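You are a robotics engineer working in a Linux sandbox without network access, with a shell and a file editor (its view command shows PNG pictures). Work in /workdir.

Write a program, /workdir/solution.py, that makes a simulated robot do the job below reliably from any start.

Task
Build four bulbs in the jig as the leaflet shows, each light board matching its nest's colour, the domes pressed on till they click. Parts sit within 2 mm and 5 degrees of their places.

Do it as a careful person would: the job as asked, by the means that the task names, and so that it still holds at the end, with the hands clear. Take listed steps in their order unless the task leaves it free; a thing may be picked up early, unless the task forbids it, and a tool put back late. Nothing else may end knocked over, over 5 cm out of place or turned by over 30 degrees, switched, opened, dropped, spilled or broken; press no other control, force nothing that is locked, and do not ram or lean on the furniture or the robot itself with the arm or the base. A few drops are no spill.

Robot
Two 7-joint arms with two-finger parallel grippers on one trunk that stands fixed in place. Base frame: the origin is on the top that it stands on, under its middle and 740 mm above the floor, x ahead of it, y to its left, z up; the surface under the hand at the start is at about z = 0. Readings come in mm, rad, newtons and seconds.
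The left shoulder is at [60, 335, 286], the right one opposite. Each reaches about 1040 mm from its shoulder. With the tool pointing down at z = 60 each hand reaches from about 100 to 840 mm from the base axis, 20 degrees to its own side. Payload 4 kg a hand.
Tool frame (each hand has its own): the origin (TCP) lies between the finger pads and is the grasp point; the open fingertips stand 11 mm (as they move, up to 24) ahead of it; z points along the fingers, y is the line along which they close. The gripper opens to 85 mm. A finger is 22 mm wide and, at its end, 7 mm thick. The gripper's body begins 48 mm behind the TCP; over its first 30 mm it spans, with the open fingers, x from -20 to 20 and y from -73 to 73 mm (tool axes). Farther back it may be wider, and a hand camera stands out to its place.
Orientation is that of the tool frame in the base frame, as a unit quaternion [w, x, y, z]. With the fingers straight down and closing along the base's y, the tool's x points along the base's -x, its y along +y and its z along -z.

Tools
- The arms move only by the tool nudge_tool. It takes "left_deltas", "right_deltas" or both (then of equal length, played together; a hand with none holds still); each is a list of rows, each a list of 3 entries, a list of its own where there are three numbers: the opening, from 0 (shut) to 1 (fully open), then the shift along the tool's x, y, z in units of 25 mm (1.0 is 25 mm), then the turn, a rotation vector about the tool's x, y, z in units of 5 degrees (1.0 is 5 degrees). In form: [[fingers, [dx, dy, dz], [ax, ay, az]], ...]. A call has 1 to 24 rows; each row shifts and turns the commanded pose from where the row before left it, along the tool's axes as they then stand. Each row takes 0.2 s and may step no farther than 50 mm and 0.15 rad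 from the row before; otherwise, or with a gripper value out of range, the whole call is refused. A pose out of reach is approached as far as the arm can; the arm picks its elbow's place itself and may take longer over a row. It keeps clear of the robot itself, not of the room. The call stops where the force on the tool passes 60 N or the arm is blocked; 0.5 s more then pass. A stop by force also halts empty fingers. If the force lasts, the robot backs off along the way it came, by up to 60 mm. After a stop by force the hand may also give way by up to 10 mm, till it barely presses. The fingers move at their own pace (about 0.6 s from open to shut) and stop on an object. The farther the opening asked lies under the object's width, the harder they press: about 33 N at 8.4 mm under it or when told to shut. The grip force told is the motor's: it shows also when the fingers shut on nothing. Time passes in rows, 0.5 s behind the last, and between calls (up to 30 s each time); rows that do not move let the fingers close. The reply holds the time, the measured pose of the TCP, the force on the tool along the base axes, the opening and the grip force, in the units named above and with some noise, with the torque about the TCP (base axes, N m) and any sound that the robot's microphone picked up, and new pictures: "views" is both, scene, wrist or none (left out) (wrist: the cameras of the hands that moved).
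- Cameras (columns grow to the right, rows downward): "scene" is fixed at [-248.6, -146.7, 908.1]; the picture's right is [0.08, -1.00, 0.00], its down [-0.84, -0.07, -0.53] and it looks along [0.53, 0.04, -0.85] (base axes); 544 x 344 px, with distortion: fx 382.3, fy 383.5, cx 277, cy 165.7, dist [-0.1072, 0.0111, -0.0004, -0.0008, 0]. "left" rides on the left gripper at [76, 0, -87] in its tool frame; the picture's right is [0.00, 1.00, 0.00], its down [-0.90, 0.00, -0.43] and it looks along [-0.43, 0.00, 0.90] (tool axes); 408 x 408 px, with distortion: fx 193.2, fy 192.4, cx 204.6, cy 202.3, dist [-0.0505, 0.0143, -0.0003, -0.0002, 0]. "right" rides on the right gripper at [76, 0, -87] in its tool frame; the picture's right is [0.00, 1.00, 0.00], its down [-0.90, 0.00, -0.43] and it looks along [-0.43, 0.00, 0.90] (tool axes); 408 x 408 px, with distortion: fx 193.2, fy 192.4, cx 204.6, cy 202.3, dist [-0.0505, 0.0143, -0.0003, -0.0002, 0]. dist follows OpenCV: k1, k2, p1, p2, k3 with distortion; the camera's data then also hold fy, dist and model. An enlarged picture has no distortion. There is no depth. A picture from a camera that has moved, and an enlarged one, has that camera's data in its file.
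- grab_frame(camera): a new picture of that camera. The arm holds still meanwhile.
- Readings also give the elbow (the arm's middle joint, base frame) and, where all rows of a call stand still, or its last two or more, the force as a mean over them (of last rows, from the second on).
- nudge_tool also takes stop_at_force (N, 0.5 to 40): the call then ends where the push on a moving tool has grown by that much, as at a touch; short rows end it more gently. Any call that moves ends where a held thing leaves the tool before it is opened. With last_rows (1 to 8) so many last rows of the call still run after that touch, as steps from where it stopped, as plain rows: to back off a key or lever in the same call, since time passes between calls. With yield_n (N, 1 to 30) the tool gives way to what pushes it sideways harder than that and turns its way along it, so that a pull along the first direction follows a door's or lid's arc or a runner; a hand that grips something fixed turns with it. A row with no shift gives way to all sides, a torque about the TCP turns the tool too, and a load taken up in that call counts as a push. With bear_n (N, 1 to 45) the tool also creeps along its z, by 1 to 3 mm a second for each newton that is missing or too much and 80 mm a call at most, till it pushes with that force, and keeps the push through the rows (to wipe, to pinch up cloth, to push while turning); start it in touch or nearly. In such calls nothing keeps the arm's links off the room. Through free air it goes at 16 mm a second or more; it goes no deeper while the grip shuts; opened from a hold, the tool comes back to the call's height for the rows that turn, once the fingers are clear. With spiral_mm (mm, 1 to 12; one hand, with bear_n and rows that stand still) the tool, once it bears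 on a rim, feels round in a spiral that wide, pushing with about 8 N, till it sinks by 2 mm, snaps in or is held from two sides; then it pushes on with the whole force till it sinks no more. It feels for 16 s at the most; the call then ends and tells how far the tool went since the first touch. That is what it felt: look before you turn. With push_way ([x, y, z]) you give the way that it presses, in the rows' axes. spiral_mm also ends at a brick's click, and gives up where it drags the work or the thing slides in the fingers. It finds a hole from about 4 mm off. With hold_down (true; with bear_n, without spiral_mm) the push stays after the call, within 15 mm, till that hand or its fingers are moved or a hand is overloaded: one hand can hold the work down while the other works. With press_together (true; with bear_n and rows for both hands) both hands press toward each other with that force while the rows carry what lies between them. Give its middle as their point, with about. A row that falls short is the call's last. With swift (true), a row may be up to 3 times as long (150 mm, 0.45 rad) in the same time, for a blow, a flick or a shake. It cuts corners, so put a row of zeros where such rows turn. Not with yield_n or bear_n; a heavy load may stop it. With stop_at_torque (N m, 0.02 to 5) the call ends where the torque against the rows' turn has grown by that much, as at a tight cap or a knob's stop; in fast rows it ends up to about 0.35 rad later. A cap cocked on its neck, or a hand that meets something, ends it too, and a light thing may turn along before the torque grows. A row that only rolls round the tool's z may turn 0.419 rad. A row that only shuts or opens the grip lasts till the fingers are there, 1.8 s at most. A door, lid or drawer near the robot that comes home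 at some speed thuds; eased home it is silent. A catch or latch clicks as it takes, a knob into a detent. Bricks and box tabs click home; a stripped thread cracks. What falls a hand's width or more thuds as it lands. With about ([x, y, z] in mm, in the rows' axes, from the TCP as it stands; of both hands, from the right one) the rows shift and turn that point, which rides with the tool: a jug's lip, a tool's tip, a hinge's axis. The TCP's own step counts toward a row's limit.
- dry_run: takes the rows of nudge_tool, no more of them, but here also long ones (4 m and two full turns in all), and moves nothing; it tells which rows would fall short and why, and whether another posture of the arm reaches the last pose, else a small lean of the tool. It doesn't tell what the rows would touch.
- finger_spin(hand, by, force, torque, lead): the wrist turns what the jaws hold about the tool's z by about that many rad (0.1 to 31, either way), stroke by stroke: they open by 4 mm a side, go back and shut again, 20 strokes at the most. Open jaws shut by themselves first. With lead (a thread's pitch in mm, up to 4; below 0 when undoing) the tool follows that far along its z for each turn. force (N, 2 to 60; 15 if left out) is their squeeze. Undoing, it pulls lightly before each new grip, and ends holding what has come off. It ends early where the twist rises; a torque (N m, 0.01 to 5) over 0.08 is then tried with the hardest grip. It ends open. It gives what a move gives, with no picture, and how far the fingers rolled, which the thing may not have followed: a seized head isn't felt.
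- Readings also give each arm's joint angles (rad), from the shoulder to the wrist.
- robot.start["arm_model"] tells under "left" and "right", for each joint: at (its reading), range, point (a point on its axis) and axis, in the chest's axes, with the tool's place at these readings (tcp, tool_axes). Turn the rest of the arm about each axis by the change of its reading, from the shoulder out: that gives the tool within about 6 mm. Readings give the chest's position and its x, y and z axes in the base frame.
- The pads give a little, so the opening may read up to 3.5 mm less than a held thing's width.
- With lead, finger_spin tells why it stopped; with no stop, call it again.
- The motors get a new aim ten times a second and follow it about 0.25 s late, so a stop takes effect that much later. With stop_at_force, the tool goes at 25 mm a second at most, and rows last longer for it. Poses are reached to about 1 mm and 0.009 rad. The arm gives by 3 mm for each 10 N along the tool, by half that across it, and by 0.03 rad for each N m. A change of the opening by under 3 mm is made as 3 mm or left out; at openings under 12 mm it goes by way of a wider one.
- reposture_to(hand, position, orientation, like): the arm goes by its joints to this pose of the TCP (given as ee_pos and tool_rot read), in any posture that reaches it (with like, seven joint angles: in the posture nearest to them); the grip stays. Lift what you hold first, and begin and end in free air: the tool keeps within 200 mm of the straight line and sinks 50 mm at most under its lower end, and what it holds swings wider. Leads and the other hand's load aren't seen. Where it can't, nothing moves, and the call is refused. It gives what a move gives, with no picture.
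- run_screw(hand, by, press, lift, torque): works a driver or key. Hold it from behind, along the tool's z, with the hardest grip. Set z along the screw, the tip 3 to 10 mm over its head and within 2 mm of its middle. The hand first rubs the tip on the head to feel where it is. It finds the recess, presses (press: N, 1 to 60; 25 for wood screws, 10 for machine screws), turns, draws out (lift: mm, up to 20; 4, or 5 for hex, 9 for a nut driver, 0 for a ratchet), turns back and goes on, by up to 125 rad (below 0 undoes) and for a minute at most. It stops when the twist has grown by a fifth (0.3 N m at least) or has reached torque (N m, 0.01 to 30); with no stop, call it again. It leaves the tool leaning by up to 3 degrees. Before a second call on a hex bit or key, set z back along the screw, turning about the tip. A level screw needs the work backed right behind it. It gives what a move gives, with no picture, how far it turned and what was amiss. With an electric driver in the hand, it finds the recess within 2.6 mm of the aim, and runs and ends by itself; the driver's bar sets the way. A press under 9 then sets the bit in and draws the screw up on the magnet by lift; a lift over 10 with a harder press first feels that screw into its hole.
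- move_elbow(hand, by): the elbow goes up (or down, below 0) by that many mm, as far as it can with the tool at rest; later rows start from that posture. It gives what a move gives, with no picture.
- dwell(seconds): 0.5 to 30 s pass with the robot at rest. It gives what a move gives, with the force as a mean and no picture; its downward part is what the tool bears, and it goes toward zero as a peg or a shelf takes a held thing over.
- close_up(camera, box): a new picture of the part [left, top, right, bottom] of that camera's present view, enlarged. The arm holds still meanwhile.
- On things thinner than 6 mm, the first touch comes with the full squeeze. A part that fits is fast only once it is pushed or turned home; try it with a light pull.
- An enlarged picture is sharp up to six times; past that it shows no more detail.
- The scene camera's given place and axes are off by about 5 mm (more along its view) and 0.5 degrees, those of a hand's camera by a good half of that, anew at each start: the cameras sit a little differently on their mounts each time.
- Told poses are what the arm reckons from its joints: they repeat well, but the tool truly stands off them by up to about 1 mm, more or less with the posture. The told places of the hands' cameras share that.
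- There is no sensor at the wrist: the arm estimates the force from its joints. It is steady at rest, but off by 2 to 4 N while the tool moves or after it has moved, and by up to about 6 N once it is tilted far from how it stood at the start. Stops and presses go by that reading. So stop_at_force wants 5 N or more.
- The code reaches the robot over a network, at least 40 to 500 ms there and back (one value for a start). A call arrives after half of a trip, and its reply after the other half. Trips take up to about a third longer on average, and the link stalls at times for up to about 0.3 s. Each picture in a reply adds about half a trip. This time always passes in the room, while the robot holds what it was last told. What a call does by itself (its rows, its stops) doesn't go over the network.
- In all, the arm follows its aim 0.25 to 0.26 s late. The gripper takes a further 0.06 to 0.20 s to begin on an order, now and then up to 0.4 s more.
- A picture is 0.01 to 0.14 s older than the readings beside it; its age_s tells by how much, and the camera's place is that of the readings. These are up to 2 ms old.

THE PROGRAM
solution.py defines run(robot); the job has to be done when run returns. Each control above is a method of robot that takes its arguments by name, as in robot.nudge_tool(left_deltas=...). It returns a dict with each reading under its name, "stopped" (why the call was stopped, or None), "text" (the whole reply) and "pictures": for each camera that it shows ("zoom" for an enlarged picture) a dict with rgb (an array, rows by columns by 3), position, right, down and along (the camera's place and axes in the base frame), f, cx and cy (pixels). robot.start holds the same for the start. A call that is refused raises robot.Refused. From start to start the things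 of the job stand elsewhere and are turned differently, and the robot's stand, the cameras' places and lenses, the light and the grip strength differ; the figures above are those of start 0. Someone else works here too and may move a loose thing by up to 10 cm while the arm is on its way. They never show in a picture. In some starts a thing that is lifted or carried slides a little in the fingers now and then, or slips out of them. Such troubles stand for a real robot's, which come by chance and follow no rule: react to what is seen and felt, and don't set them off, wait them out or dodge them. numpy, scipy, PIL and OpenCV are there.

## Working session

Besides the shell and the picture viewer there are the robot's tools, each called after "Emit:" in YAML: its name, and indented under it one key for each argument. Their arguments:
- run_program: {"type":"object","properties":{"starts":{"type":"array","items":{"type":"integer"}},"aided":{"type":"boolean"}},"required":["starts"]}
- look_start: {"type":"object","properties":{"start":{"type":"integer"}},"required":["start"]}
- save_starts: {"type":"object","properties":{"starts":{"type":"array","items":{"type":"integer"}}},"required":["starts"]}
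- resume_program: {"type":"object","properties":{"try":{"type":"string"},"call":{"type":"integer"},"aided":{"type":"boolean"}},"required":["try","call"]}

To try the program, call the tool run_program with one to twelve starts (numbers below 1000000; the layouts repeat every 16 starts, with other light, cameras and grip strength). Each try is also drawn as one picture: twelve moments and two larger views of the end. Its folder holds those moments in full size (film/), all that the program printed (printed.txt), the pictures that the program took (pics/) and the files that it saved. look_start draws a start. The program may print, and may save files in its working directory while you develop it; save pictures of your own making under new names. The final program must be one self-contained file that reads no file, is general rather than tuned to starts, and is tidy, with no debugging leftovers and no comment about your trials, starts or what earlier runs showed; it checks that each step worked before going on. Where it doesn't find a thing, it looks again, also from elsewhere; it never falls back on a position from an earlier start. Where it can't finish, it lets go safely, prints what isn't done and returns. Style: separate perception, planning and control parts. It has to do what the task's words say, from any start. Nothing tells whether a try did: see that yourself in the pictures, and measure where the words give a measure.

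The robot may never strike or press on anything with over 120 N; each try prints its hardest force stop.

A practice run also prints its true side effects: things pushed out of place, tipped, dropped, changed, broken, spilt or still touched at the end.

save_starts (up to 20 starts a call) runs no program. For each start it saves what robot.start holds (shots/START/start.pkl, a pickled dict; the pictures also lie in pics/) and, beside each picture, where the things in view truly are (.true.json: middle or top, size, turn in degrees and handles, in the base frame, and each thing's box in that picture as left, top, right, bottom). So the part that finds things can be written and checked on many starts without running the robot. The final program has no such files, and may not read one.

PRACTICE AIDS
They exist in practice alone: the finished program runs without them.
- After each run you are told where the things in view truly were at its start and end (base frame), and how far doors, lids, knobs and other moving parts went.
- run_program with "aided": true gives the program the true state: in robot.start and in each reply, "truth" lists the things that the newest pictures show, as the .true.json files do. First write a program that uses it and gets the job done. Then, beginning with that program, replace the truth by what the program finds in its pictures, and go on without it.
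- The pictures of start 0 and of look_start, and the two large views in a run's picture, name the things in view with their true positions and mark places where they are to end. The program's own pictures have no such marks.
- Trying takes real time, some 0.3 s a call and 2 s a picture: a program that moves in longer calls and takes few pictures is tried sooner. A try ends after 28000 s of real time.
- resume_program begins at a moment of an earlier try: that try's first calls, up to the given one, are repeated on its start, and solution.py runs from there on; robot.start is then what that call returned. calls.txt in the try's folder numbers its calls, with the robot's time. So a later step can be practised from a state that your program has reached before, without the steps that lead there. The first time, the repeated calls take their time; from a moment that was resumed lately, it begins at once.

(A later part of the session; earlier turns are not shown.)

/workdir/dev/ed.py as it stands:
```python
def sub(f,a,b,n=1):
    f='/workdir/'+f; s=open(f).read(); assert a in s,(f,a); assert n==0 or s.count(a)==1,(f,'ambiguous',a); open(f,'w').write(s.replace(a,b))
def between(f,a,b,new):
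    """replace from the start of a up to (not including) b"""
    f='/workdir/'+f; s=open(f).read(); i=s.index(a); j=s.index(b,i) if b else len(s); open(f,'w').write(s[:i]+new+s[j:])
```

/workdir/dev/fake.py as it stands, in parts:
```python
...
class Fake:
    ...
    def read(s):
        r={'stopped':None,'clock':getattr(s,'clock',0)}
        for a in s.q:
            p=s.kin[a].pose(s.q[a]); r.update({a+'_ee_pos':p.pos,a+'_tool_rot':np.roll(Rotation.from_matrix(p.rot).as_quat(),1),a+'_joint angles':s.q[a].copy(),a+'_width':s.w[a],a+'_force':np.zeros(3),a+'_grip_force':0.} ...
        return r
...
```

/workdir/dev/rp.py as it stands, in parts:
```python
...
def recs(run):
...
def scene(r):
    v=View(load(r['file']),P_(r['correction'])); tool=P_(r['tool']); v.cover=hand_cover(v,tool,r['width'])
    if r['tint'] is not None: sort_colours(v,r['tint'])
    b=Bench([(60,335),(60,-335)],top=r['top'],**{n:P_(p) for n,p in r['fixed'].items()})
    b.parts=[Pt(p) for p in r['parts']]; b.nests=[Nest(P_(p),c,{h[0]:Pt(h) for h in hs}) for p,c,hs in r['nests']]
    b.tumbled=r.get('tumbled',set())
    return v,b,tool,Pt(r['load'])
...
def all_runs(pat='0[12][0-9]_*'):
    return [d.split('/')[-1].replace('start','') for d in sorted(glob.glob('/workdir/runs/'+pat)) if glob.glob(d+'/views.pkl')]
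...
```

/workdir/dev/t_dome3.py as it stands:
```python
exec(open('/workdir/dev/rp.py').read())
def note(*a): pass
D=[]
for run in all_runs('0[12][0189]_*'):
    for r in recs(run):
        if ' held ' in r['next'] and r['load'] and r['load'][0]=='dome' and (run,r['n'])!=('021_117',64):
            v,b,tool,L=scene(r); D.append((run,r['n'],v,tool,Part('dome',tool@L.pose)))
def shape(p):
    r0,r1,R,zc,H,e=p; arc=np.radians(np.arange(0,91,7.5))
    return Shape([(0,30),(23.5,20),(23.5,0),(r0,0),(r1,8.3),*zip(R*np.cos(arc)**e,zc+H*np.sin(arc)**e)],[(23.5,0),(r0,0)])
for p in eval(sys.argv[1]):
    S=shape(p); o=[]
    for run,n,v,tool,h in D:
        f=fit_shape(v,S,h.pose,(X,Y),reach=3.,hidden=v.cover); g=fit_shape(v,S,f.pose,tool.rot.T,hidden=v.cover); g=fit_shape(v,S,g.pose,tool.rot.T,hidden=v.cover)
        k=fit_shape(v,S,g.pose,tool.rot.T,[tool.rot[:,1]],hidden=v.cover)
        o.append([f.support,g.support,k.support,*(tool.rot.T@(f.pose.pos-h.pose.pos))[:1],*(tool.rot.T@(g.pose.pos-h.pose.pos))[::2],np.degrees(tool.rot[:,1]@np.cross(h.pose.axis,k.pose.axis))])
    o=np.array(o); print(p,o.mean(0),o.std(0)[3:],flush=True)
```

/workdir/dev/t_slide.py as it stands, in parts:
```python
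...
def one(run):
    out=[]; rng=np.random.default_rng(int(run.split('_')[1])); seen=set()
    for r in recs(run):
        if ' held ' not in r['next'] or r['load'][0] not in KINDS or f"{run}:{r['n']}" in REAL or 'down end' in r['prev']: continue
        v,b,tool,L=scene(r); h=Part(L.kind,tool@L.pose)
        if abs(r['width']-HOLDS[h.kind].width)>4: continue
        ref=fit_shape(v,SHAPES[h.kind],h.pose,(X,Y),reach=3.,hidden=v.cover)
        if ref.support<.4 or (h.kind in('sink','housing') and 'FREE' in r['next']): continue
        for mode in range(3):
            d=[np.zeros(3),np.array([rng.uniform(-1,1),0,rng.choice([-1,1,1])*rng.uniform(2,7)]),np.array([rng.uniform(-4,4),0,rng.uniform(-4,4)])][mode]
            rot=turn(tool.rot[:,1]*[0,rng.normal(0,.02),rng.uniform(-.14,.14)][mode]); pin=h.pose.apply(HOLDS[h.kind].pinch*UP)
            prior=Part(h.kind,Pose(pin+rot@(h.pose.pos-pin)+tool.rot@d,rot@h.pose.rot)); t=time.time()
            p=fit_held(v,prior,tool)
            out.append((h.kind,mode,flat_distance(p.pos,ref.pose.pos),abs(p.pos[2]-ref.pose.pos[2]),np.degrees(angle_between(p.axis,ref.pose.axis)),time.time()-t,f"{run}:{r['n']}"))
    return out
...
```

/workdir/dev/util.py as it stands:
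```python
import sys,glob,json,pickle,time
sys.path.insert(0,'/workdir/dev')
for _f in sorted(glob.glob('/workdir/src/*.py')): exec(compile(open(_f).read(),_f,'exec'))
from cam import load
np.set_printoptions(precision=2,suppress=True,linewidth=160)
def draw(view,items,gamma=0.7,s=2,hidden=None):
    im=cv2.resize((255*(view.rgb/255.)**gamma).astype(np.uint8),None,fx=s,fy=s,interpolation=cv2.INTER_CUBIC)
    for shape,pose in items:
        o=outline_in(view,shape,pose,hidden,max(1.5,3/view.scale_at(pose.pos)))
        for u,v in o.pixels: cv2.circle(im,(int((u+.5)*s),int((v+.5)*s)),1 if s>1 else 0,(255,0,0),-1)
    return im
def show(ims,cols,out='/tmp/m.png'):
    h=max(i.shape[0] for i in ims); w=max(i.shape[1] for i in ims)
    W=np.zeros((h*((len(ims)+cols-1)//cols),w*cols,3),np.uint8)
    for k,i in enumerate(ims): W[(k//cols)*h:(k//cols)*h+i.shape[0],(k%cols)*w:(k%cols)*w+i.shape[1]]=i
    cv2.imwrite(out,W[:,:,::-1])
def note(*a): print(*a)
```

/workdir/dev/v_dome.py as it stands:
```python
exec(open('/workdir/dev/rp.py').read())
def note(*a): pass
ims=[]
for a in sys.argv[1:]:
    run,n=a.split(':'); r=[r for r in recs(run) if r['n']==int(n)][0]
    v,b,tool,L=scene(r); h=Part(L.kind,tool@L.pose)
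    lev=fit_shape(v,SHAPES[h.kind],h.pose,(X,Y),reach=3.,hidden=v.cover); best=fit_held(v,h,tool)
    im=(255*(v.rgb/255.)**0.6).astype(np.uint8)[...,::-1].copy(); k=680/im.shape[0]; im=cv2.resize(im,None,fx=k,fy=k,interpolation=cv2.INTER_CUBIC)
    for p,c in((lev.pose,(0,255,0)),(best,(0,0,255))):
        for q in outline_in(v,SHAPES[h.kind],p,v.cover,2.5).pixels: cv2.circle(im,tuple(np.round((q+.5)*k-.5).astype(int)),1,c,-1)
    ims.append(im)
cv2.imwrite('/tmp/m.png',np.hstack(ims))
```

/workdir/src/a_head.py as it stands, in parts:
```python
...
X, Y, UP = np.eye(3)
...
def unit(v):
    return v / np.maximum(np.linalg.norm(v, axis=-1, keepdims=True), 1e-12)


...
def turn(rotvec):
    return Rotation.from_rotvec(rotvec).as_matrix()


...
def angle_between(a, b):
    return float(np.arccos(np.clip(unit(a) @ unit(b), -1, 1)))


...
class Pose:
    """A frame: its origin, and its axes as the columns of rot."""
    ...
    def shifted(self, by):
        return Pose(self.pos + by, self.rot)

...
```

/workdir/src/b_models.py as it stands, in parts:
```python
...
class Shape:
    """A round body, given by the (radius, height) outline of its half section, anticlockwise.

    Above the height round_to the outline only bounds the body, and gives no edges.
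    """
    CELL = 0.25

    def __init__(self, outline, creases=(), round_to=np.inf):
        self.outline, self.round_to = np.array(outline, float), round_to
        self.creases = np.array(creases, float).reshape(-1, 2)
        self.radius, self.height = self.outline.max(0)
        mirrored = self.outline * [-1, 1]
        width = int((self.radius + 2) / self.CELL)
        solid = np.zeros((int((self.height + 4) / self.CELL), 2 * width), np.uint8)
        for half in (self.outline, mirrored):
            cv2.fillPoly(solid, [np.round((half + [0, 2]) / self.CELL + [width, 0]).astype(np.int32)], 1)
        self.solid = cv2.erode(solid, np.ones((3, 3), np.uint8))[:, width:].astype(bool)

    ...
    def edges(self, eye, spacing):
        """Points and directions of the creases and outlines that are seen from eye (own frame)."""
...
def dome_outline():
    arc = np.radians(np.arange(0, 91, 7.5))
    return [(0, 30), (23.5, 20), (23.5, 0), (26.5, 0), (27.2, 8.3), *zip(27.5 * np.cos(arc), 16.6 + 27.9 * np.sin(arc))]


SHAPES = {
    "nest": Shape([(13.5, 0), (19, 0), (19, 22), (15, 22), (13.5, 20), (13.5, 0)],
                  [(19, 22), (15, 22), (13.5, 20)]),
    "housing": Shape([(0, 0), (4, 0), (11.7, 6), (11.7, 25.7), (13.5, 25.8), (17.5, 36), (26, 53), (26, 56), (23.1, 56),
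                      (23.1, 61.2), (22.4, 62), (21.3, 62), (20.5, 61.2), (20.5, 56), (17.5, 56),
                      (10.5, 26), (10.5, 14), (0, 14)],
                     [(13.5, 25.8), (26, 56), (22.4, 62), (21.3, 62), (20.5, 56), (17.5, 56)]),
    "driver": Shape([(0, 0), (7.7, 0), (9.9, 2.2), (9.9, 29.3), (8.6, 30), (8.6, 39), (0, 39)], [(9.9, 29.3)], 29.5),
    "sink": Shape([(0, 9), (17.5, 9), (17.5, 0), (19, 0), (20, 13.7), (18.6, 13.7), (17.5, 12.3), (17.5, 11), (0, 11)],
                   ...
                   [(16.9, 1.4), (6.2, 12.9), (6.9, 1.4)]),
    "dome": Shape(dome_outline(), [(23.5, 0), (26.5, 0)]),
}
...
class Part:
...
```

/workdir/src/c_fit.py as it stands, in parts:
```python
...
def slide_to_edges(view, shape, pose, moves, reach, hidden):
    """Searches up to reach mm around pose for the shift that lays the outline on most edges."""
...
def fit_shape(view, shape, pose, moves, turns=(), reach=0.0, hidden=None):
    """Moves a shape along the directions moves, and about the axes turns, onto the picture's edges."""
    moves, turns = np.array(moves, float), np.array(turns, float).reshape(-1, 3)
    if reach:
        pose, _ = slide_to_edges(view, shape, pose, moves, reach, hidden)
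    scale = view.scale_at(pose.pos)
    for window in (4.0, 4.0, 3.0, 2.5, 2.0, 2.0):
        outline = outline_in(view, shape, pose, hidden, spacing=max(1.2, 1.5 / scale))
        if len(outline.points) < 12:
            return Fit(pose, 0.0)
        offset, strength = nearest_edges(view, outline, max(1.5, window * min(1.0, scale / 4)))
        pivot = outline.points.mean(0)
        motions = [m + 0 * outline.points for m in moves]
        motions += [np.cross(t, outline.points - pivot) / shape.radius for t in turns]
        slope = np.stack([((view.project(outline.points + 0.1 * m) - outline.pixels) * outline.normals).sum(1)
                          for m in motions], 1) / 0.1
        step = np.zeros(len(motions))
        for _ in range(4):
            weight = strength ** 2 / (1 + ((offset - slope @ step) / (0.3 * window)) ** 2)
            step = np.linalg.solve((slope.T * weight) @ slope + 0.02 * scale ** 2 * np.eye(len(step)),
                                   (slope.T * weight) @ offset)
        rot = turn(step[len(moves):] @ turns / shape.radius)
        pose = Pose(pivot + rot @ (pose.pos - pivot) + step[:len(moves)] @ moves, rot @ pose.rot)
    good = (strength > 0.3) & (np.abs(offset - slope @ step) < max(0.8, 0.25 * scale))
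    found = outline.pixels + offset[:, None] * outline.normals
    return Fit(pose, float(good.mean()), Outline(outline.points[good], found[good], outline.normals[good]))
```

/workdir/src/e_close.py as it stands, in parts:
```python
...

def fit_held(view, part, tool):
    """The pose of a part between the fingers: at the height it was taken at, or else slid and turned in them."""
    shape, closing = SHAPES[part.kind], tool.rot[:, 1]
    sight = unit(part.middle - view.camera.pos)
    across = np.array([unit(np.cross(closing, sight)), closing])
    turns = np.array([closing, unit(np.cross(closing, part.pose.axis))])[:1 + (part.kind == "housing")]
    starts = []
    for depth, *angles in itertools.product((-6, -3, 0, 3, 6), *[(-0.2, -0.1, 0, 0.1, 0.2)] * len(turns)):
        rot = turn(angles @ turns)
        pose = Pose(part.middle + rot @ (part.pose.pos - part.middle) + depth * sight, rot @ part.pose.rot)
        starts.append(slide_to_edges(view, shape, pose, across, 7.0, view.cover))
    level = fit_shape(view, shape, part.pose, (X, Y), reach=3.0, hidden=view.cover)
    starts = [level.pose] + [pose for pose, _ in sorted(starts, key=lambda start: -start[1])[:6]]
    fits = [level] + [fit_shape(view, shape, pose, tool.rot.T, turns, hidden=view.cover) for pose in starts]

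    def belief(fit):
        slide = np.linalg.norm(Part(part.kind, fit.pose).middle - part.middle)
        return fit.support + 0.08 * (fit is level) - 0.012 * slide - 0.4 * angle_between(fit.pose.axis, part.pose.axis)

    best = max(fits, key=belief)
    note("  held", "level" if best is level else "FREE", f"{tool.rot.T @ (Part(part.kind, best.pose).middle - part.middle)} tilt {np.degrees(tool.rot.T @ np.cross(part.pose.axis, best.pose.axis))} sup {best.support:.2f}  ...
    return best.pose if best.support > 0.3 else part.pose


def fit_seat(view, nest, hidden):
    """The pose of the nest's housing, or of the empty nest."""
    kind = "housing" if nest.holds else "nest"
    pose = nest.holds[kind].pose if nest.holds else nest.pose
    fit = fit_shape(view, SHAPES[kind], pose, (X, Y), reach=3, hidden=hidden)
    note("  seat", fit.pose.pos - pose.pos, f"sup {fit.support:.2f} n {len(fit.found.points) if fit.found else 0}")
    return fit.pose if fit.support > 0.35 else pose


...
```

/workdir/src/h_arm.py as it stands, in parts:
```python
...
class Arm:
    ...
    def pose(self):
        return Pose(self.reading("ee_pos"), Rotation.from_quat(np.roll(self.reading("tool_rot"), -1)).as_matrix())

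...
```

```bash
cd /workdir; export OMP_NUM_THREADS=1; python3 dev/t_dome3.py "[(26.3,26.9,27.2,16.8,27.7,1),(26.3,26.8,27.1,16.6,27.8,1),(26.2,26.8,27.2,17.0,27.4,1),(26.3,26.7,27.0,16.6,27.9,1),(26.3,26.9,27.2,16.0,28.4,1),(26.3,26.9,27.2,15.0,29.5,1),(26.3,26.7,27.2,17.5,27.2,1),(26.3,26.9,27.2,16.6,28.2,1.03),(26.3,26.9,27.2,16.6,27.7,.97)]"
```

```text
(26.3, 26.9, 27.2, 16.8, 27.7, 1) [ 0.56  0.59  0.61 -0.45 -0.61  0.21  0.39] [0.59 0.61 0.54 2.14]
(26.3, 26.8, 27.1, 16.6, 27.8, 1) [ 0.55  0.62  0.63 -0.52 -0.38 -0.17  0.08] [0.63 0.58 0.55 2.09]
(26.2, 26.8, 27.2, 17.0, 27.4, 1) [ 0.54  0.59  0.59 -0.35 -0.44  0.11  0.49] [0.56 0.59 0.57 1.73]
(26.3, 26.7, 27.0, 16.6, 27.9, 1) [ 0.55  0.63  0.65 -0.5  -0.21 -0.32 -0.41] [0.65 0.58 0.58 2.23]
(26.3, 26.9, 27.2, 16.0, 28.4, 1) [ 0.56  0.62  0.63 -0.75 -0.58 -0.18  0.96] [0.66 0.63 0.55 2.22]
(26.3, 26.9, 27.2, 15.0, 29.5, 1) [ 0.54  0.64  0.65 -0.92 -0.52 -0.45  0.55] [0.82 0.69 0.55 2.16]
(26.3, 26.7, 27.2, 17.5, 27.2, 1) [ 0.52  0.57  0.59 -0.17 -0.49  0.47 -0.31] [0.62 0.66 0.55 2.02]
(26.3, 26.9, 27.2, 16.6, 28.2, 1.03) [ 0.57  0.62  0.64 -0.72 -0.57 -0.14  1.18] [0.65 0.61 0.56 2.52]
(26.3, 26.9, 27.2, 16.6, 27.7, 0.97) [ 0.55  0.58  0.59 -0.28 -0.56  0.37 -0.49] [0.63 0.69 0.57 1.66]
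```

```bash
cd /workdir; export OMP_NUM_THREADS=1; python3 - <<'E'
exec(open('dev/ed.py').read())
sub('src/b_models.py','''    return [(0, 30), (23.5, 20), (23.5, 0), (26.5, 0), (27.2, 8.3), *zip(27.5 * np.cos(arc), 16.6 + 27.9 * np.sin(arc))]''','''    return [(0, 30), (23.5, 20), (23.5, 0), (26.3, 0), (26.8, 8.3), *zip(27.1 * np.cos(arc), 16.5 + 28 * np.sin(arc))]''')
sub('src/b_models.py','[(23.5, 0), (26.5, 0)]','[(23.5, 0), (26.3, 0)]')
E
cat dev/ed.py; echo old; python3 dev/t_slide.py dome,sink,board,driver,housing; for t in "0.25 0.3 0.04" "0.45 0.3 0.04" ; do set -- $t; echo $t; TOL=$1 STR=$2 PEN=$3 python3 dev/t_slide.py dome,sink,board,driver,housing /tmp/p1.py; done
```

```text
def sub(f,a,b,n=1):
    f='/workdir/'+f; s=open(f).read(); assert a in s,(f,a); assert n==0 or s.count(a)==1,(f,'ambiguous',a); open(f,'w').write(s.replace(a,b))
def between(f,a,b,new):
    """replace from the start of a up to (not including) b"""
    f='/workdir/'+f; s=open(f).read(); i=s.index(a); j=s.index(b,i) if b else len(s); open(f,'w').write(s[:i]+new+s[j:])
old
dome 0 62 side [0.   0.82 1.55] z [0.   0.78 1.31] tilt [0.   1.7  2.88] bad 0 t 0.3 []
dome 1 62 side [0.46 1.23 3.01] z [0.47 1.19 4.34] tilt [1.42 3.89 9.04] bad 4 t 0.3 ['020_100:99', '020_66:60', '021_116:65']
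dome 2 62 side [0.58 1.46 3.75] z [0.52 2.12 3.89] tilt [1.71 5.74 7.35] bad 6 t 0.3 ['020_100:99', '020_101:68', '020_66:60']
sink 0 51 side [0.   0.   1.54] z [0.   0.   0.95] tilt [0.   0.   0.28] bad 0 t 0.4 []
sink 1 51 side [0.45 2.35 3.27] z [0.55 2.71 3.68] tilt [0.32 2.   5.04] bad 12 t 0.4 ['020_100:43', '020_101:39', '020_103:40']
sink 2 51 side [0.54 2.25 2.94] z [0.65 2.5  3.21] tilt [0.49 2.35 4.74] bad 14 t 0.4 ['020_100:46', '020_101:39', '020_103:40']
board 0 62 side [0.   0.   2.62] z [0.   0.   3.44] tilt [0.   0.   0.81] bad 1 t 0.2 ['021_118:62']
board 1 62 side [0.39 0.92 2.74] z [0.58 1.26 4.31] tilt [0.35 0.85 2.33] bad 2 t 0.2 ['021_113:56', '021_118:62']
board 2 62 side [0.4  1.13 2.58] z [0.62 1.31 3.38] tilt [0.44 2.64 6.45] bad 3 t 0.2 ['020_101:48', '021_113:56', '021_118:62']
driver 0 63 side [0.   1.99 3.99] z [0.   2.5  4.06] tilt [0.   0.87 1.46] bad 10 t 0.1 ['020_101:28', '020_101:32', '020_106:34']
driver 1 63 side [0.87 2.74 4.66] z [1.92 4.05 6.33] tilt [0.78 2.83 5.79] bad 19 t 0.1 ['020_100:35', '020_100:39', '020_101:28']
driver 2 63 side [0.79 2.42 4.  ] z [1.77 3.61 5.79] tilt [0.81 3.74 5.51] bad 18 t 0.1 ['020_100:35', '020_100:39', '020_101:28']
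housing 0 44 side [0.   0.   0.55] z [0.   0.   0.45] tilt [0.   0.   0.69] bad 0 t 2.0 []
housing 1 44 side [0.39 0.75 1.73] z [0.24 0.41 1.38] tilt [0.35 0.61 1.36] bad 1 t 2.0 ['021_114:19']
housing 2 44 side [0.39 0.76 3.57] z [0.22 0.41 0.74] tilt [0.34 0.6  2.56] bad 1 t 2.0 ['021_116:30']
0.25 0.3 0.04
Still running in the background as job /tmp/bash_jobs.1000/a93ecded594b (pid 13032).
```

```bash
tail -n +21 /tmp/bash_jobs.1000/a93ecded594b/stdout; cd /workdir; export OMP_NUM_THREADS=1; python3 dev/v_dome.py 021_118:62 020_101:28; cp /tmp/m.png /tmp/m1.png; python3 dev/v_dome.py 020_100:43 021_113:56; python3 -c "
import cv2,numpy as np
a=np.vstack([cv2.imread('/tmp/m1.png'),cv2.imread('/tmp/m.png')]); cv2.imwrite('/tmp/m.png',a)"
```

```text
housing 2 44 side [0.39 0.76 3.57] z [0.22 0.41 0.74] tilt [0.34 0.6  2.56] bad 1 t 2.0 ['021_116:30']
0.25 0.3 0.04
dome 0 62 side [0.26 1.08 1.29] z [0.38 0.87 1.69] tilt [0.   0.   2.82] bad 0 t 0.5 []
dome 1 62 side [0.45 1.32 1.92] z [0.43 1.15 2.19] tilt [1.03 2.78 9.01] bad 5 t 0.5 ['020_100:97', '020_66:60', '021_113:68']
dome 2 62 side [0.62 1.85 3.75] z [0.54 2.   3.89] tilt [2.49 6.66 9.6 ] bad 10 t 0.5 ['020_100:99', '020_101:62', '020_101:68']
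sink 0 51 side [0.   0.39 1.16] z [0.   0.55 0.77] tilt [0. 0. 0.] bad 0 t 0.6 []
sink 1 51 side [0.43 1.52 3.04] z [0.47 1.2  3.44] tilt [0.45 1.21 1.97] bad 4 t 0.6 ['020_103:40', '021_114:45', '021_117:42']
sink 2 51 side [0.52 2.24 2.94] z [0.61 2.32 3.21] tilt [0.49 2.36 5.01] bad 13 t 0.6 ['020_100:49', '020_103:40', '020_41:39']
board 0 62 side [0.   0.59 2.57] z [0.   0.81 3.37] tilt [0. 0. 0.] bad 1 t 0.3 ['021_118:62']
board 1 62 side [0.38 0.96 2.74] z [0.57 1.31 4.31] tilt [0.47 1.18 2.33] bad 2 t 0.3 ['021_113:56', '021_118:62']
board 2 62 side [0.4  1.02 3.81] z [0.6  1.34 4.73] tilt [0.48 4.55 7.59] bad 3 t 0.3 ['020_101:48', '021_113:56', '021_118:62']
driver 0 63 side [0.   1.46 3.47] z [0.   1.69 3.31] tilt [0.   0.   3.83] bad 4 t 0.2 ['020_106:34', '020_77:36', '021_113:34']
driver 1 63 side [0.93 2.65 4.64] z [1.9  4.06 6.12] tilt [0.66 1.97 5.77] bad 17 t 0.2 ['020_100:35', '020_100:39', '020_101:32']
driver 2 63 side [0.79 2.41 4.  ] z [1.43 4.01 5.75] tilt [0.92 3.63 6.53] bad 17 t 0.2 ['020_100:35', '020_100:39', '020_101:28']
housing 0 44 side [0.   0.3  0.57] z [0.   0.31 0.53] tilt [0.   0.   0.68] bad 0 t 3.0 []
housing 1 44 side [0.4  0.76 1.12] z [0.23 0.43 0.59] tilt [0.36 0.58 0.7 ] bad 0 t 3.0 []
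housing 2 44 side [0.39 0.75 5.69] z [0.22 0.41 1.46] tilt [0.36 0.6  4.34] bad 1 t 3.0 ['021_116:30']
0.45 0.3 0.04
dome 0 62 side [0.04 0.82 1.36] z [0.08 0.81 1.63] tilt [0.   0.   5.75] bad 0 t 0.5 []
dome 1 62 side [0.34 0.93 1.32] z [0.38 0.91 1.63] tilt [0.92 2.1  5.7 ] bad 0 t 0.5 []
dome 2 62 side [0.43 1.42 2.41] z [0.46 1.13 3.89] tilt [2.07 6.04 7.47] bad 5 t 0.5 ['020_101:62', '020_108:60', '020_66:60']
sink 0 51 side [0.   0.61 2.13] z [0.   0.62 1.88] tilt [0.   0.   2.11] bad 2 t 0.6 ['021_117:45', '021_119:39']
sink 1 51 side [0.74 2.61 3.04] z [0.79 2.91 3.44] tilt [0.92 2.2  2.41] bad 18 t 0.6 ['020_100:43', '020_100:49', '020_103:37']
sink 2 51 side [1.89 2.71 3.07] z [1.76 3.02 3.44] tilt [1.9  4.01 6.26] bad 30 t 0.6 ['020_100:43', '020_100:46', '020_100:49']
board 0 62 side [0.   0.28 2.57] z [0.   0.37 3.37] tilt [0. 0. 0.] bad 1 t 0.3 ['021_118:62']
board 1 62 side [0.48 1.01 3.57] z [0.66 1.41 5.04] tilt [0.69 1.4  2.73] bad 3 t 0.3 ['020_100:60', '020_106:50', '021_118:62']
board 2 62 side [0.48 1.41 3.81] z [0.46 2.1  4.73] tilt [2.48 6.51 7.59] bad 6 t 0.3 ['020_101:48', '020_103:49', '020_108:48']
driver 0 63 side [0.   1.25 3.47] z [0.   1.73 3.31] tilt [0.   0.   0.42] bad 2 t 0.2 ['020_106:34', '021_118:45']
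driver 1 63 side [1.16 2.79 4.01] z [ 2.08  4.56 11.52] tilt [0.66 1.86 3.19] bad 20 t 0.2 ['020_100:35', '020_100:39', '020_101:28']
driver 2 63 side [0.93 2.5  4.01] z [1.96 4.06 7.68] tilt [0.92 4.23 6.53] bad 18 t 0.2 ['020_100:35', '020_100:39', '020_101:28']
housing 0 44 side [0. 0. 0.] z [0. 0. 0.] tilt [0. 0. 0.] bad 0 t 2.9 []
housing 1 44 side [0.7  1.45 2.24] z [0.31 0.54 1.01] tilt [0.43 1.13 1.64] bad 3 t 2.9 ['020_101:19', '020_106:18', '021_117:16']
housing 2 44 side [0.4  1.01 3.63] z [0.23 0.49 0.93] tilt [0.37 0.66 2.78] bad 1 t 2.9 ['021_116:30']
```

View /tmp/m.png

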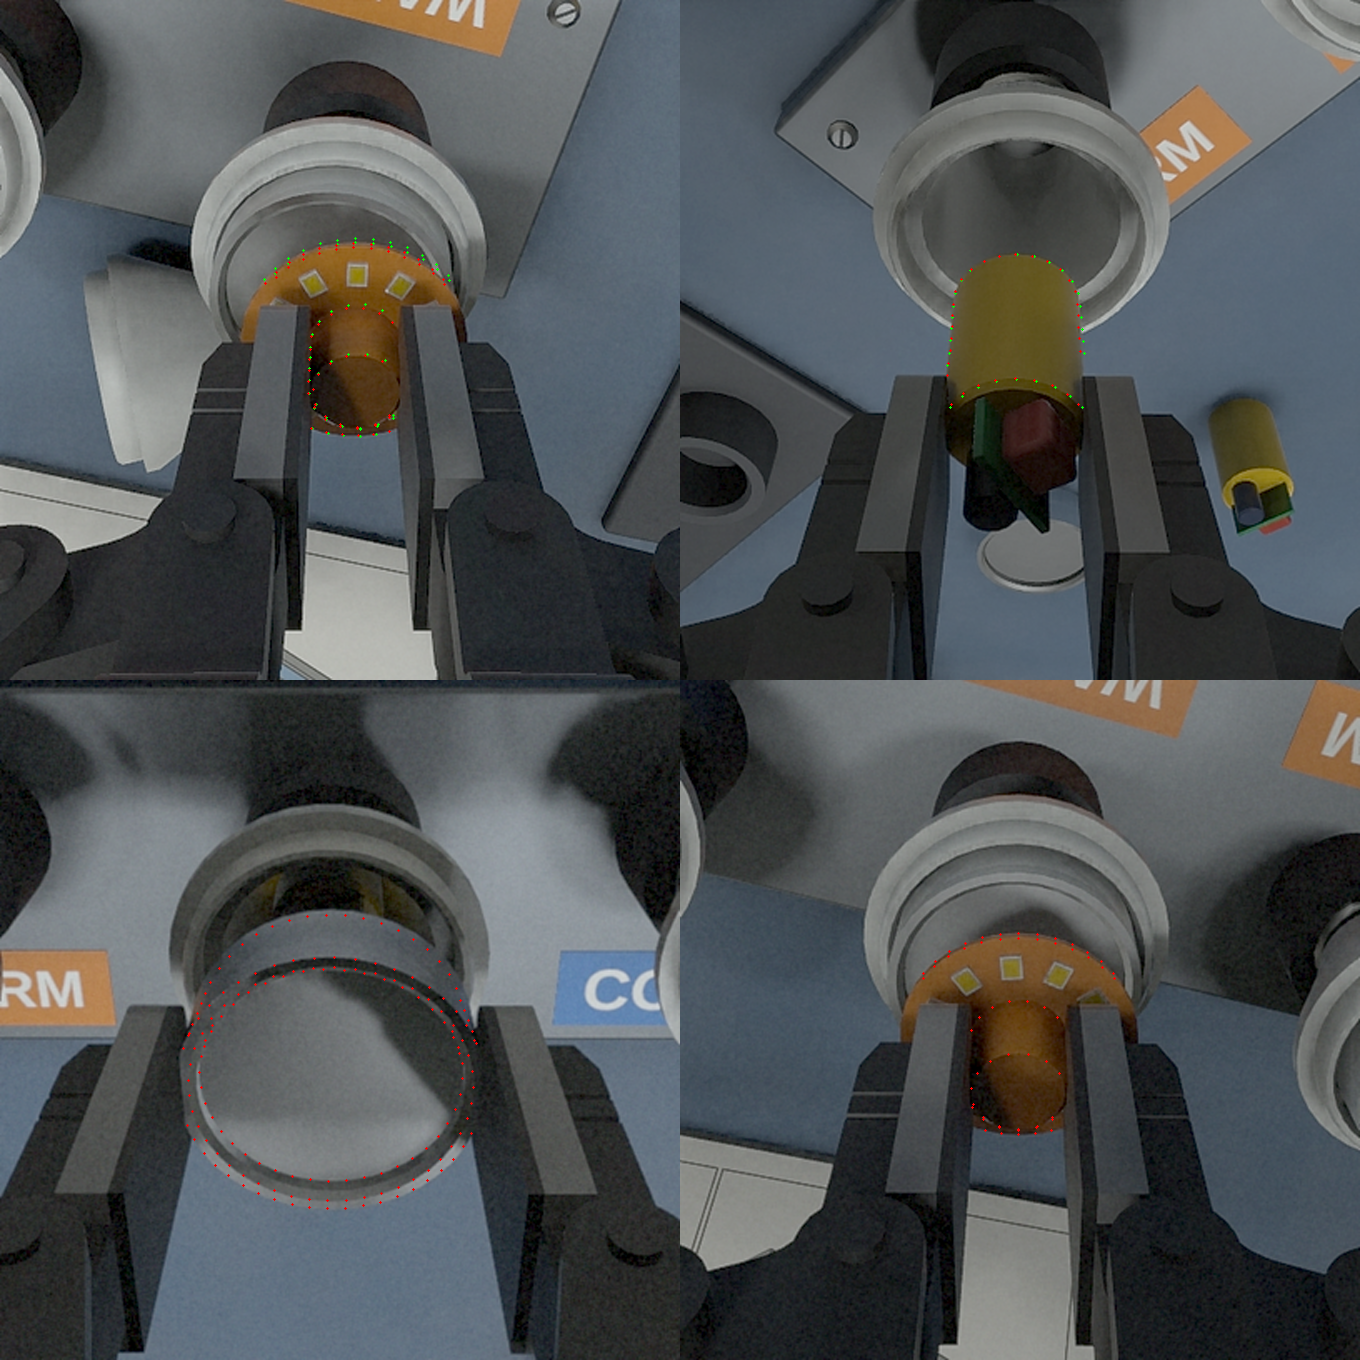

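```bash
cd /workdir; for r in 020_start100 020_start108 020_start41 020_start66 021_start113 021_start118 021_start115 020_start77; do echo $r; grep -A6 "^[0-9]* sink \[" runs/$r/log.txt | grep "sink \[\|held\|grasped" | sed 's/  */ /g; s/tilt 0//; s/cost.*lean/lean/; s/slant.*//; s/tilt.*sup/sup/; s/grasped//' | paste - - - | cut -c1-190; done
```

```text
020_start100
596 sink [ 270.4 -212.4 6.9]  left 1 lean 0 	619  width 39.6 force 33 lag [-0.2 -0.2 0.8]	625 held level [-0.9 0.2 -0. ] sup 0.81 level 0.81
639 sink [ 525.3 -445.9 6.8]  right 3 lean 0 	658  width 39.9 force 32 lag [0.2 0. 0.2]	664 held level [-1. 0. 0.] sup 0.84 level 0.84
677 sink [ 216.2 -115.6 6.8]  right 0 lean 0 	688  width 39.3 force 32 lag [ 0.1 -0.3 -0.5]	695 held level [-0.7 0.5 0. ] sup 0.81 level 0.81
708 sink [ 316.1 -293.7 6.9]  right 2 lean 0 	720  width 39.3 force 32 lag [ 0.3 0. -0.4]	726 held FREE [-0.7 -0.2 -2.6] sup 0.85 level 0.46
020_start108
363 sink [ 233.4 -217.3 6.8]  left 1 lean 0 	382  width 40.0 force 27 lag [-0.1 -0.6 -0.1]	388 held level [ 0.5 -0.6 0. ] sup 0.84 level 0.84
402 sink [ 400. -269.5 6.8]  right 2 lean 0 	422  width 40.0 force 28 lag [ 0.2 0.2 -0.7]	427 held level [-0.4 0.5 -0. ] sup 0.78 level 0.78
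440 sink [ 523. -177.5 6.8]  right 3 lean 0 	452  width 40.0 force 31 lag [-0.1 -0.1 0.1]	457 held FREE [-0.5 0.4 -0.6] sup 0.86 level 0.68
469 sink [ 311.1 -150.1 6.8]  right 0 lean 0 	480  width 39.6 force 27 lag [-0. -0.3 0.2]	485 held level [-0.5 0.5 0. ] sup 0.80 level 0.80
020_start41
421 sink [ 505.1 -497.1 6.8]  right 3 lean 0 	434  width 40.0 force 32 lag [-0.3 -0.3 -0.3]	439 held level [-0.4 0.2 0. ] sup 0.84 level 0.84
452 sink [ 271.6 -282.8 6.8]  left 2 lean 0 	472  width 40.0 force 32 lag [-0.4 -0.3 0.6]	479 held level [-0.5 -1. 0. ] sup 0.82 level 0.82
493 sink [ 256.1 -402.9 6.8]  right 1 lean 12 	513  width 39.6 force 32 lag [ 0. -0.2 -0.2]	520 held FREE [-1.1 0.2 -3. ] sup 0.83 level 0.42
533 sink [ 515.5 -166.2 6.8]  right 0 lean 0 	545  width 40.0 force 32 lag [-0.4 0. -0.9]	551 held level [-1.2 1.2 0. ] sup 0.86 level 0.86
020_start66
456 sink [ 244.1 -169.9 6.9]  left 0 lean 0 	481  width 39.9 force 32 lag [-0.1 -0.4 0.5]	487 held level [-0.4 0.3 -0. ] sup 0.84 level 0.84
502 sink [ 293.6 -290.8 6.8]  left 2 lean 0 	520  width 39.5 force 32 lag [-0.4 -0.4 0.7]	527 held level [-0.3 0.5 0. ] sup 0.83 level 0.83
544 sink [ 200.2 -315.1 6.8]  right 1 lean 24 	568  width 39.9 force 32 lag [ 0.3 0.8 -0.5]	575 held FREE [ 0.7 0.3 -1. ] sup 0.72 level 0.53
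592 sink [ 127.6 -216.2 6.8]  right 3 lean 24 	605  width 39.5 force 32 lag [ 0.1 0.4 -0.4]	613 held level [-1.2 -0.1 0.5] sup 0.67 level 0.67
021_start113
457 sink [ 365.7 -366.6 6.8]  right 3 lean 0 	471  width 39.6 force 33 lag [0.3 0.3 1.1]	477 held level [-0.4 -0.1 -0. ] sup 0.67 level 0.67
483 sink [112.4 -26.5 6.8]  right 0 lean 24 	499  width 39.1 force 33 lag [ 0.5 0.2 -0.2]	504 held FREE [ 0.2 -0.6 -2.1] sup 0.69 level 0.56
510 sink [ 349.7 -199.3 6.8]  right 1 lean 0 	529 look round [ 347.2 -198.8 6.9] ['board [ 544.8 -174.7 6.4] 0 0.51', 'sink [ 258.8 -196.4 6.8] 0 0.47', 'board [ 245.7 -344.2 6.5] 0 0.44']	5
550  width 40.0 force 34 lag [0. 0.1 0.1]	557 held level [-1. 0.3 -0. ] sup 0.69 level 0.69	563 sink [322.6 180.4 6.8]  right 2 lean 0 
584  width 39.6 force 33 lag [0.1 0.2 0.3]	591 held level [-0.3 0.8 -0. ] sup 0.71 level 0.71	
021_start118
558 sink [ 447. -365. 6.8]  right 2 lean 0 	571  width 40.0 force 41 lag [ 0.4 -0.2 0.2]	577 held level [ 0.8 -0.4 0. ] sup 0.75 level 0.75
583 sink [ 291. -227.5 6.8]  left 1 lean 0 	605  width 39.5 force 41 lag [ 0.1 0.2 -0.9]	612 held FREE [ 0. 0.5 -0.8] sup 0.67 level 0.58
618 sink [ 274.1 -417. 6.8]  right 0 lean 12 	639  width 39.5 force 41 lag [-0.3 -0.1 0. ]	647 held FREE [ 0.6 -0.3 -1.8] sup 0.68 level 0.33
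021_start115
348 sink [ 520.5 -301.3 6.8]  right 3 lean 0 	361  width 39.1 force 23 lag [-0.2 0.5 0.4]	366 held level [-0.6 0.5 0. ] sup 0.75 level 0.75
372 sink [ 390.8 -330.2 6.8]  right 2 lean 0 	384  width 40.0 force 25 lag [ 0. -0.1 -0.7]	390 held level [-0. 0.8 0. ] sup 0.68 level 0.68
396 sink [ 578.2 -267.6 6.8]  right 1 lean 0 	408  width 40.0 force 26 lag [-0.2 0.3 -0.7]	414 held level [0.2 0.7 0. ] sup 0.64 level 0.64
419 sink [ 146.6 -230.6 6.8]  right 0 lean 24 	432  width 39.7 force 23 lag [ 0.3 0.6 -0.5]	438 held FREE [ 0.4 0.4 -1.1] sup 0.76 level 0.66
020_start77
462 sink [ 570.9 -325.3 6.8]  right 3 lean 0 	474  width 39.6 force 40 lag [-0.1 0.1 0.2]	480 held level [-0.1 -0.3 -0. ] sup 0.71 level 0.71
493 sink [ 533.3 -185.8 6.8]  right 2 lean 0 	514  width 39.6 force 40 lag [-0.1 -0. -0.3]	520 held FREE [-0.1 -0.1 -0.1] sup 0.67 level 0.58
533 sink [385.7 -46.2 6.8]  right 1 lean 0 	551  width 40.0 force 40 lag [-0.4 -0.4 -0.4]	556 held level [-0.1 -0.4 0. ] sup 0.72 level 0.72
570 sink [ 326.8 -305.7 6.8]  right 0 lean 0 	581  width 39.2 force 36 lag [-0.6 -0.2 -0.5]	588 held level [0.1 0. 0. ] sup 0.70 level 0.70
```

```bash
cd /workdir; export OMP_NUM_THREADS=1; cat > dev/t_drv.py <<'E'
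exec(open('/workdir/dev/rp.py').read())
def note(*a): pass
D=[]
for run in all_runs('0[12][0189]_*'):
    for r in recs(run):
        if ' held ' in r['next'] and r['load'] and r['load'][0]=='driver':
            v,b,tool,L=scene(r); D.append((run,r['n'],v,tool,Part('driver',tool@L.pose)))
def shape(p):
    r0,c,R,H=p
    return Shape([(0, 0), (r0, 0), (R, c), (R, H), (8.6, 30), (8.6, 39), (0, 39)], [(R, H)], H+.2)
lean=np.array([np.degrees(angle_between(d[3].axis,-UP)) for d in D]); print(len(D),(lean>5).sum())
for p in eval(sys.argv[1]):
    S=shape(p); o=[]
    for run,n,v,tool,h in D:
        f=fit_shape(v,S,h.pose,(X,Y),reach=3.,hidden=v.cover); g=fit_shape(v,S,f.pose,tool.rot.T,hidden=v.cover); g=fit_shape(v,S,g.pose,tool.rot.T,hidden=v.cover)
        o.append([f.support,g.support,*(tool.rot.T@(f.pose.pos-h.pose.pos))[:1],*(tool.rot.T@(g.pose.pos-h.pose.pos))[::2]])
    o=np.array(o); print(p,o[lean<5].mean(0),o[lean>5].mean(0),o.std(0)[2:],flush=True)
E
python3 dev/t_drv.py "[(7.7,2.2,9.9,29.3),(7.7,2.2,9.8,29.3),(7.7,2.2,9.7,29.3),(7.7,2.2,9.8,28.8),(7.7,2.6,9.8,29.3),(7.2,2.8,9.8,29.3),(7.7,3,9.8,29.6),(7.7,2.2,9.8,28.4)]"
```

```text
91 30
(7.7, 2.2, 9.9, 29.3) [ 0.75  0.76 -0.01 -0.03  0.02] [ 0.69  0.78 -0.13 -0.79  1.43] [0.55 0.73 1.11]
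(7.7, 2.2, 9.8, 29.3) [ 0.74  0.76  0.11  0.35 -0.47] [ 0.75  0.8  -0.03 -0.42  0.9 ] [0.55 0.73 1.09]
(7.7, 2.2, 9.7, 29.3) [ 0.72  0.74  0.23  0.7  -0.91] [ 0.77  0.79  0.09 -0.08  0.41] [0.55 0.76 1.13]
(7.7, 2.2, 9.8, 28.8) [ 0.66  0.74  0.04  1.02 -1.92] [ 0.73  0.75 -0.15  0.13 -0.51] [0.56 0.76 1.12]
(7.7, 2.6, 9.8, 29.3) [ 0.71  0.75  0.25  0.88 -1.23] [0.74 0.78 0.15 0.05 0.22] [0.56 0.75 1.12]
(7.2, 2.8, 9.8, 29.3) [ 0.67  0.73  0.33  1.15 -1.62] [ 0.71  0.73  0.22  0.29 -0.18] [0.59 0.75 1.13]
(7.7, 3, 9.8, 29.6) [ 0.71  0.74  0.41  0.99 -1.13] [0.69 0.74 0.39 0.14 0.45] [0.6  0.82 1.19]
(7.7, 2.2, 9.8, 28.4) [ 0.57  0.71  0.03  1.55 -3.08] [ 0.62  0.66 -0.23  0.25 -0.81] [0.62 0.92 1.61]
```

```bash
cd /workdir; export OMP_NUM_THREADS=1; python3 - <<'E'
exec(open('dev/ed.py').read())
sub('src/b_models.py','(9.9, 2.2), (9.9, 29.3), (8.6, 30), (8.6, 39), (0, 39)], [(9.9, 29.3)], 29.5)','(9.8, 2.2), (9.8, 29.3), (8.6, 30), (8.6, 39), (0, 39)], [(9.8, 29.3)], 29.5)')
sub('src/b_models.py','''    Above the height round_to the outline only bounds the body, and gives no edges.
    """
    CELL = 0.25

    def __init__(self, outline, creases=(), round_to=np.inf):
        self.outline, self.round_to = np.array(outline, float), round_to
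''','''    Above the height round_to the outline only bounds the body, and gives no edges. Edges are seen to within blur.
    """
    CELL = 0.25

    def __init__(self, outline, creases=(), round_to=np.inf, blur=0.25):
        self.outline, self.round_to, self.blur = np.array(outline, float), round_to, blur
''')
sub('src/b_models.py','[(23.5, 0), (26.3, 0)])','[(23.5, 0), (26.3, 0)], blur=0.45)')
sub('src/c_fit.py','max(0.8, 0.25 * scale)','max(0.8, shape.blur * scale)')
between('src/e_close.py','def fit_held','def fit_seat','''def fit_held(view, part, tool):
    """The pose of a part between the fingers: as it was taken, slid along them, or else shifted and turned in them."""
    shape, closing = SHAPES[part.kind], tool.rot[:, 1]
    sight = unit(part.middle - view.camera.pos)
    across = np.array([unit(np.cross(closing, sight)), closing])
    turns = np.array([closing, unit(np.cross(closing, part.pose.axis))])[:1 + (part.kind == "housing")]
    starts = []
    for depth, *angles in itertools.product((-6, -3, 0, 3, 6), *[(-0.2, -0.1, 0, 0.1, 0.2)] * len(turns)):
        rot = turn(angles @ turns)
        pose = Pose(part.middle + rot @ (part.pose.pos - part.middle) + depth * sight, rot @ part.pose.rot)
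        starts.append(slide_to_edges(view, shape, pose, across, 7.0, view.cover))
    fits = [fit_shape(view, shape, part.pose.shifted(slide * tool.axis), (X, Y), reach=2.5, hidden=view.cover)
            for slide in np.arange(-6, 8) - 1.0]
    starts = [max(fits, key=lambda fit: fit.support).pose] + [pose for pose, _ in sorted(starts, key=lambda s: -s[1])[:6]]
    fits += [fit_shape(view, shape, pose, tool.rot.T, turns, hidden=view.cover) for pose in starts]

    def belief(fit):
        slide = np.abs((Part(part.kind, fit.pose).middle - part.middle) @ tool.rot)
        return fit.support - slide @ [CX, 0.01, CZ] - CA * angle_between(fit.pose.axis, part.pose.axis)

    best = max(fits, key=belief)
    note("  held", "FREE", f"{tool.rot.T @ (Part(part.kind, best.pose).middle - part.middle)} tilt {np.degrees(tool.rot.T @ np.cross(part.pose.axis, best.pose.axis))} sup {best.support:.2f} level {fits[7].support:.2f}")
    return best.pose if best.support > 0.3 else part.pose


''')
sub('dev/t_slide.py',"        ref=fit_shape(v,SHAPES[h.kind],h.pose,(X,Y),reach=3.,hidden=v.cover)\n","        ref=fit_shape(v,SHAPES[h.kind],h.pose,(X,Y),reach=3.,hidden=v.cover)\n        if h.kind=='board' and 'FREE' in r['next']: continue\n")
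sub('dev/t_slide.py',"rng.normal(0,.02)","rng.normal(0,.01)")
sub('dev/t_slide.py',"rng.uniform(-1,1),0,rng.choice","rng.uniform(-.7,.7),0,rng.choice")
E
for t in "0.03 0.008 0.6" "0.05 0.012 0.6"; do set -- $t; echo "CX,CZ,CA=$1,$2,$3" > /tmp/p2.py; echo $t;  python3 dev/t_slide.py dome,sink,board,driver /tmp/p2.py; done
```

```text
0.03 0.008 0.6
dome 0 62 side [0.26 0.99 1.35] z [0.31 1.   1.  ] tilt [0.11 1.77 5.59] bad 0 t 0.6 []
dome 1 62 side [0.32 0.89 1.34] z [0.42 0.9  1.66] tilt [0.58 2.12 6.34] bad 0 t 0.6 []
dome 2 62 side [0.46 1.36 2.99] z [0.44 1.14 4.3 ] tilt [1.62 5.77 7.4 ] bad 5 t 0.6 ['021_112:63', '021_112:71', '021_113:62']
sink 0 51 side [0.   0.73 1.49] z [0.   0.91 1.  ] tilt [0.   0.35 0.69] bad 0 t 0.7 []
sink 1 51 side [0.31 0.88 2.01] z [0.41 0.98 1.57] tilt [0.29 0.72 1.21] bad 1 t 0.7 ['020_103:40']
sink 2 51 side [0.5  2.27 3.25] z [0.59 2.27 3.55] tilt [0.44 1.87 7.47] bad 15 t 0.7 ['020_100:43', '020_101:39', '020_103:37']
board 0 58 side [0.11 0.67 1.02] z [0.13 0.9  1.31] tilt [0.03 0.51 0.68] bad 0 t 0.3 []
board 1 58 side [0.34 0.63 0.93] z [0.45 0.85 1.31] tilt [0.28 0.58 1.29] bad 0 t 0.3 []
board 2 58 side [0.38 0.83 1.17] z [0.6  0.99 2.36] tilt [0.42 2.37 7.04] bad 0 t 0.3 []
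driver 0 63 side [0.45 1.51 2.75] z [0.53 2.   3.3 ] tilt [0.   0.55 3.33] bad 4 t 0.3 ['020_101:32', '020_106:34', '021_117:34']
driver 1 63 side [0.48 1.5  3.07] z [0.88 2.28 3.23] tilt [0.29 0.89 3.55] bad 3 t 0.3 ['020_101:28', '020_106:34', '021_118:45']
driver 2 63 side [0.67 1.56 3.07] z [1.49 2.69 3.93] tilt [0.6  3.23 4.25] bad 6 t 0.3 ['020_100:39', '020_101:28', '020_106:30']
0.05 0.012 0.6
dome 0 62 side [0.24 1.07 1.35] z [0.28 1.   1.  ] tilt [0.12 1.77 5.59] bad 0 t 0.6 []
dome 1 62 side [0.35 0.89 1.34] z [0.42 0.9  1.3 ] tilt [0.56 1.93 6.34] bad 0 t 0.6 []
dome 2 62 side [0.48 1.62 2.29] z [0.46 1.15 3.69] tilt [2.06 6.48 7.59] bad 7 t 0.6 ['021_112:63', '021_112:71', '021_113:62']
sink 0 51 side [0.07 0.73 1.49] z [0.06 0.91 1.  ] tilt [0.   0.36 0.69] bad 0 t 0.7 []
sink 1 51 side [0.31 1.07 2.2 ] z [0.42 1.03 1.94] tilt [0.29 0.72 1.21] bad 2 t 0.7 ['020_103:40', '021_119:39']
sink 2 51 side [0.54 2.38 3.72] z [0.64 2.66 6.85] tilt [0.49 2.36 7.47] bad 16 t 0.7 ['020_100:43', '020_101:39', '020_103:40']
board 0 58 side [0.01 0.63 0.9 ] z [0.   0.86 1.31] tilt [0.   0.48 0.68] bad 0 t 0.3 []
board 1 58 side [0.34 0.68 0.97] z [0.45 0.88 1.31] tilt [0.28 0.64 1.29] bad 0 t 0.3 []
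board 2 58 side [0.4  1.04 6.7 ] z [ 0.61  1.3  10.19] tilt [0.45 3.58 7.04] bad 3 t 0.3 ['020_103:49', '020_106:56', '021_112:57']
driver 0 63 side [0.18 1.04 2.75] z [0.36 1.8  2.74] tilt [0.   0.41 3.33] bad 2 t 0.3 ['020_106:34', '021_117:34']
driver 1 63 side [0.51 1.49 3.07] z [1.01 2.26 3.23] tilt [0.29 0.89 3.31] bad 3 t 0.3 ['020_101:28', '020_106:34', '021_118:45']
driver 2 63 side [0.75 1.6  3.74] z [1.49 2.92 4.34] tilt [0.61 3.26 7.52] bad 7 t 0.3 ['020_100:39', '020_101:28', '020_106:34']
```

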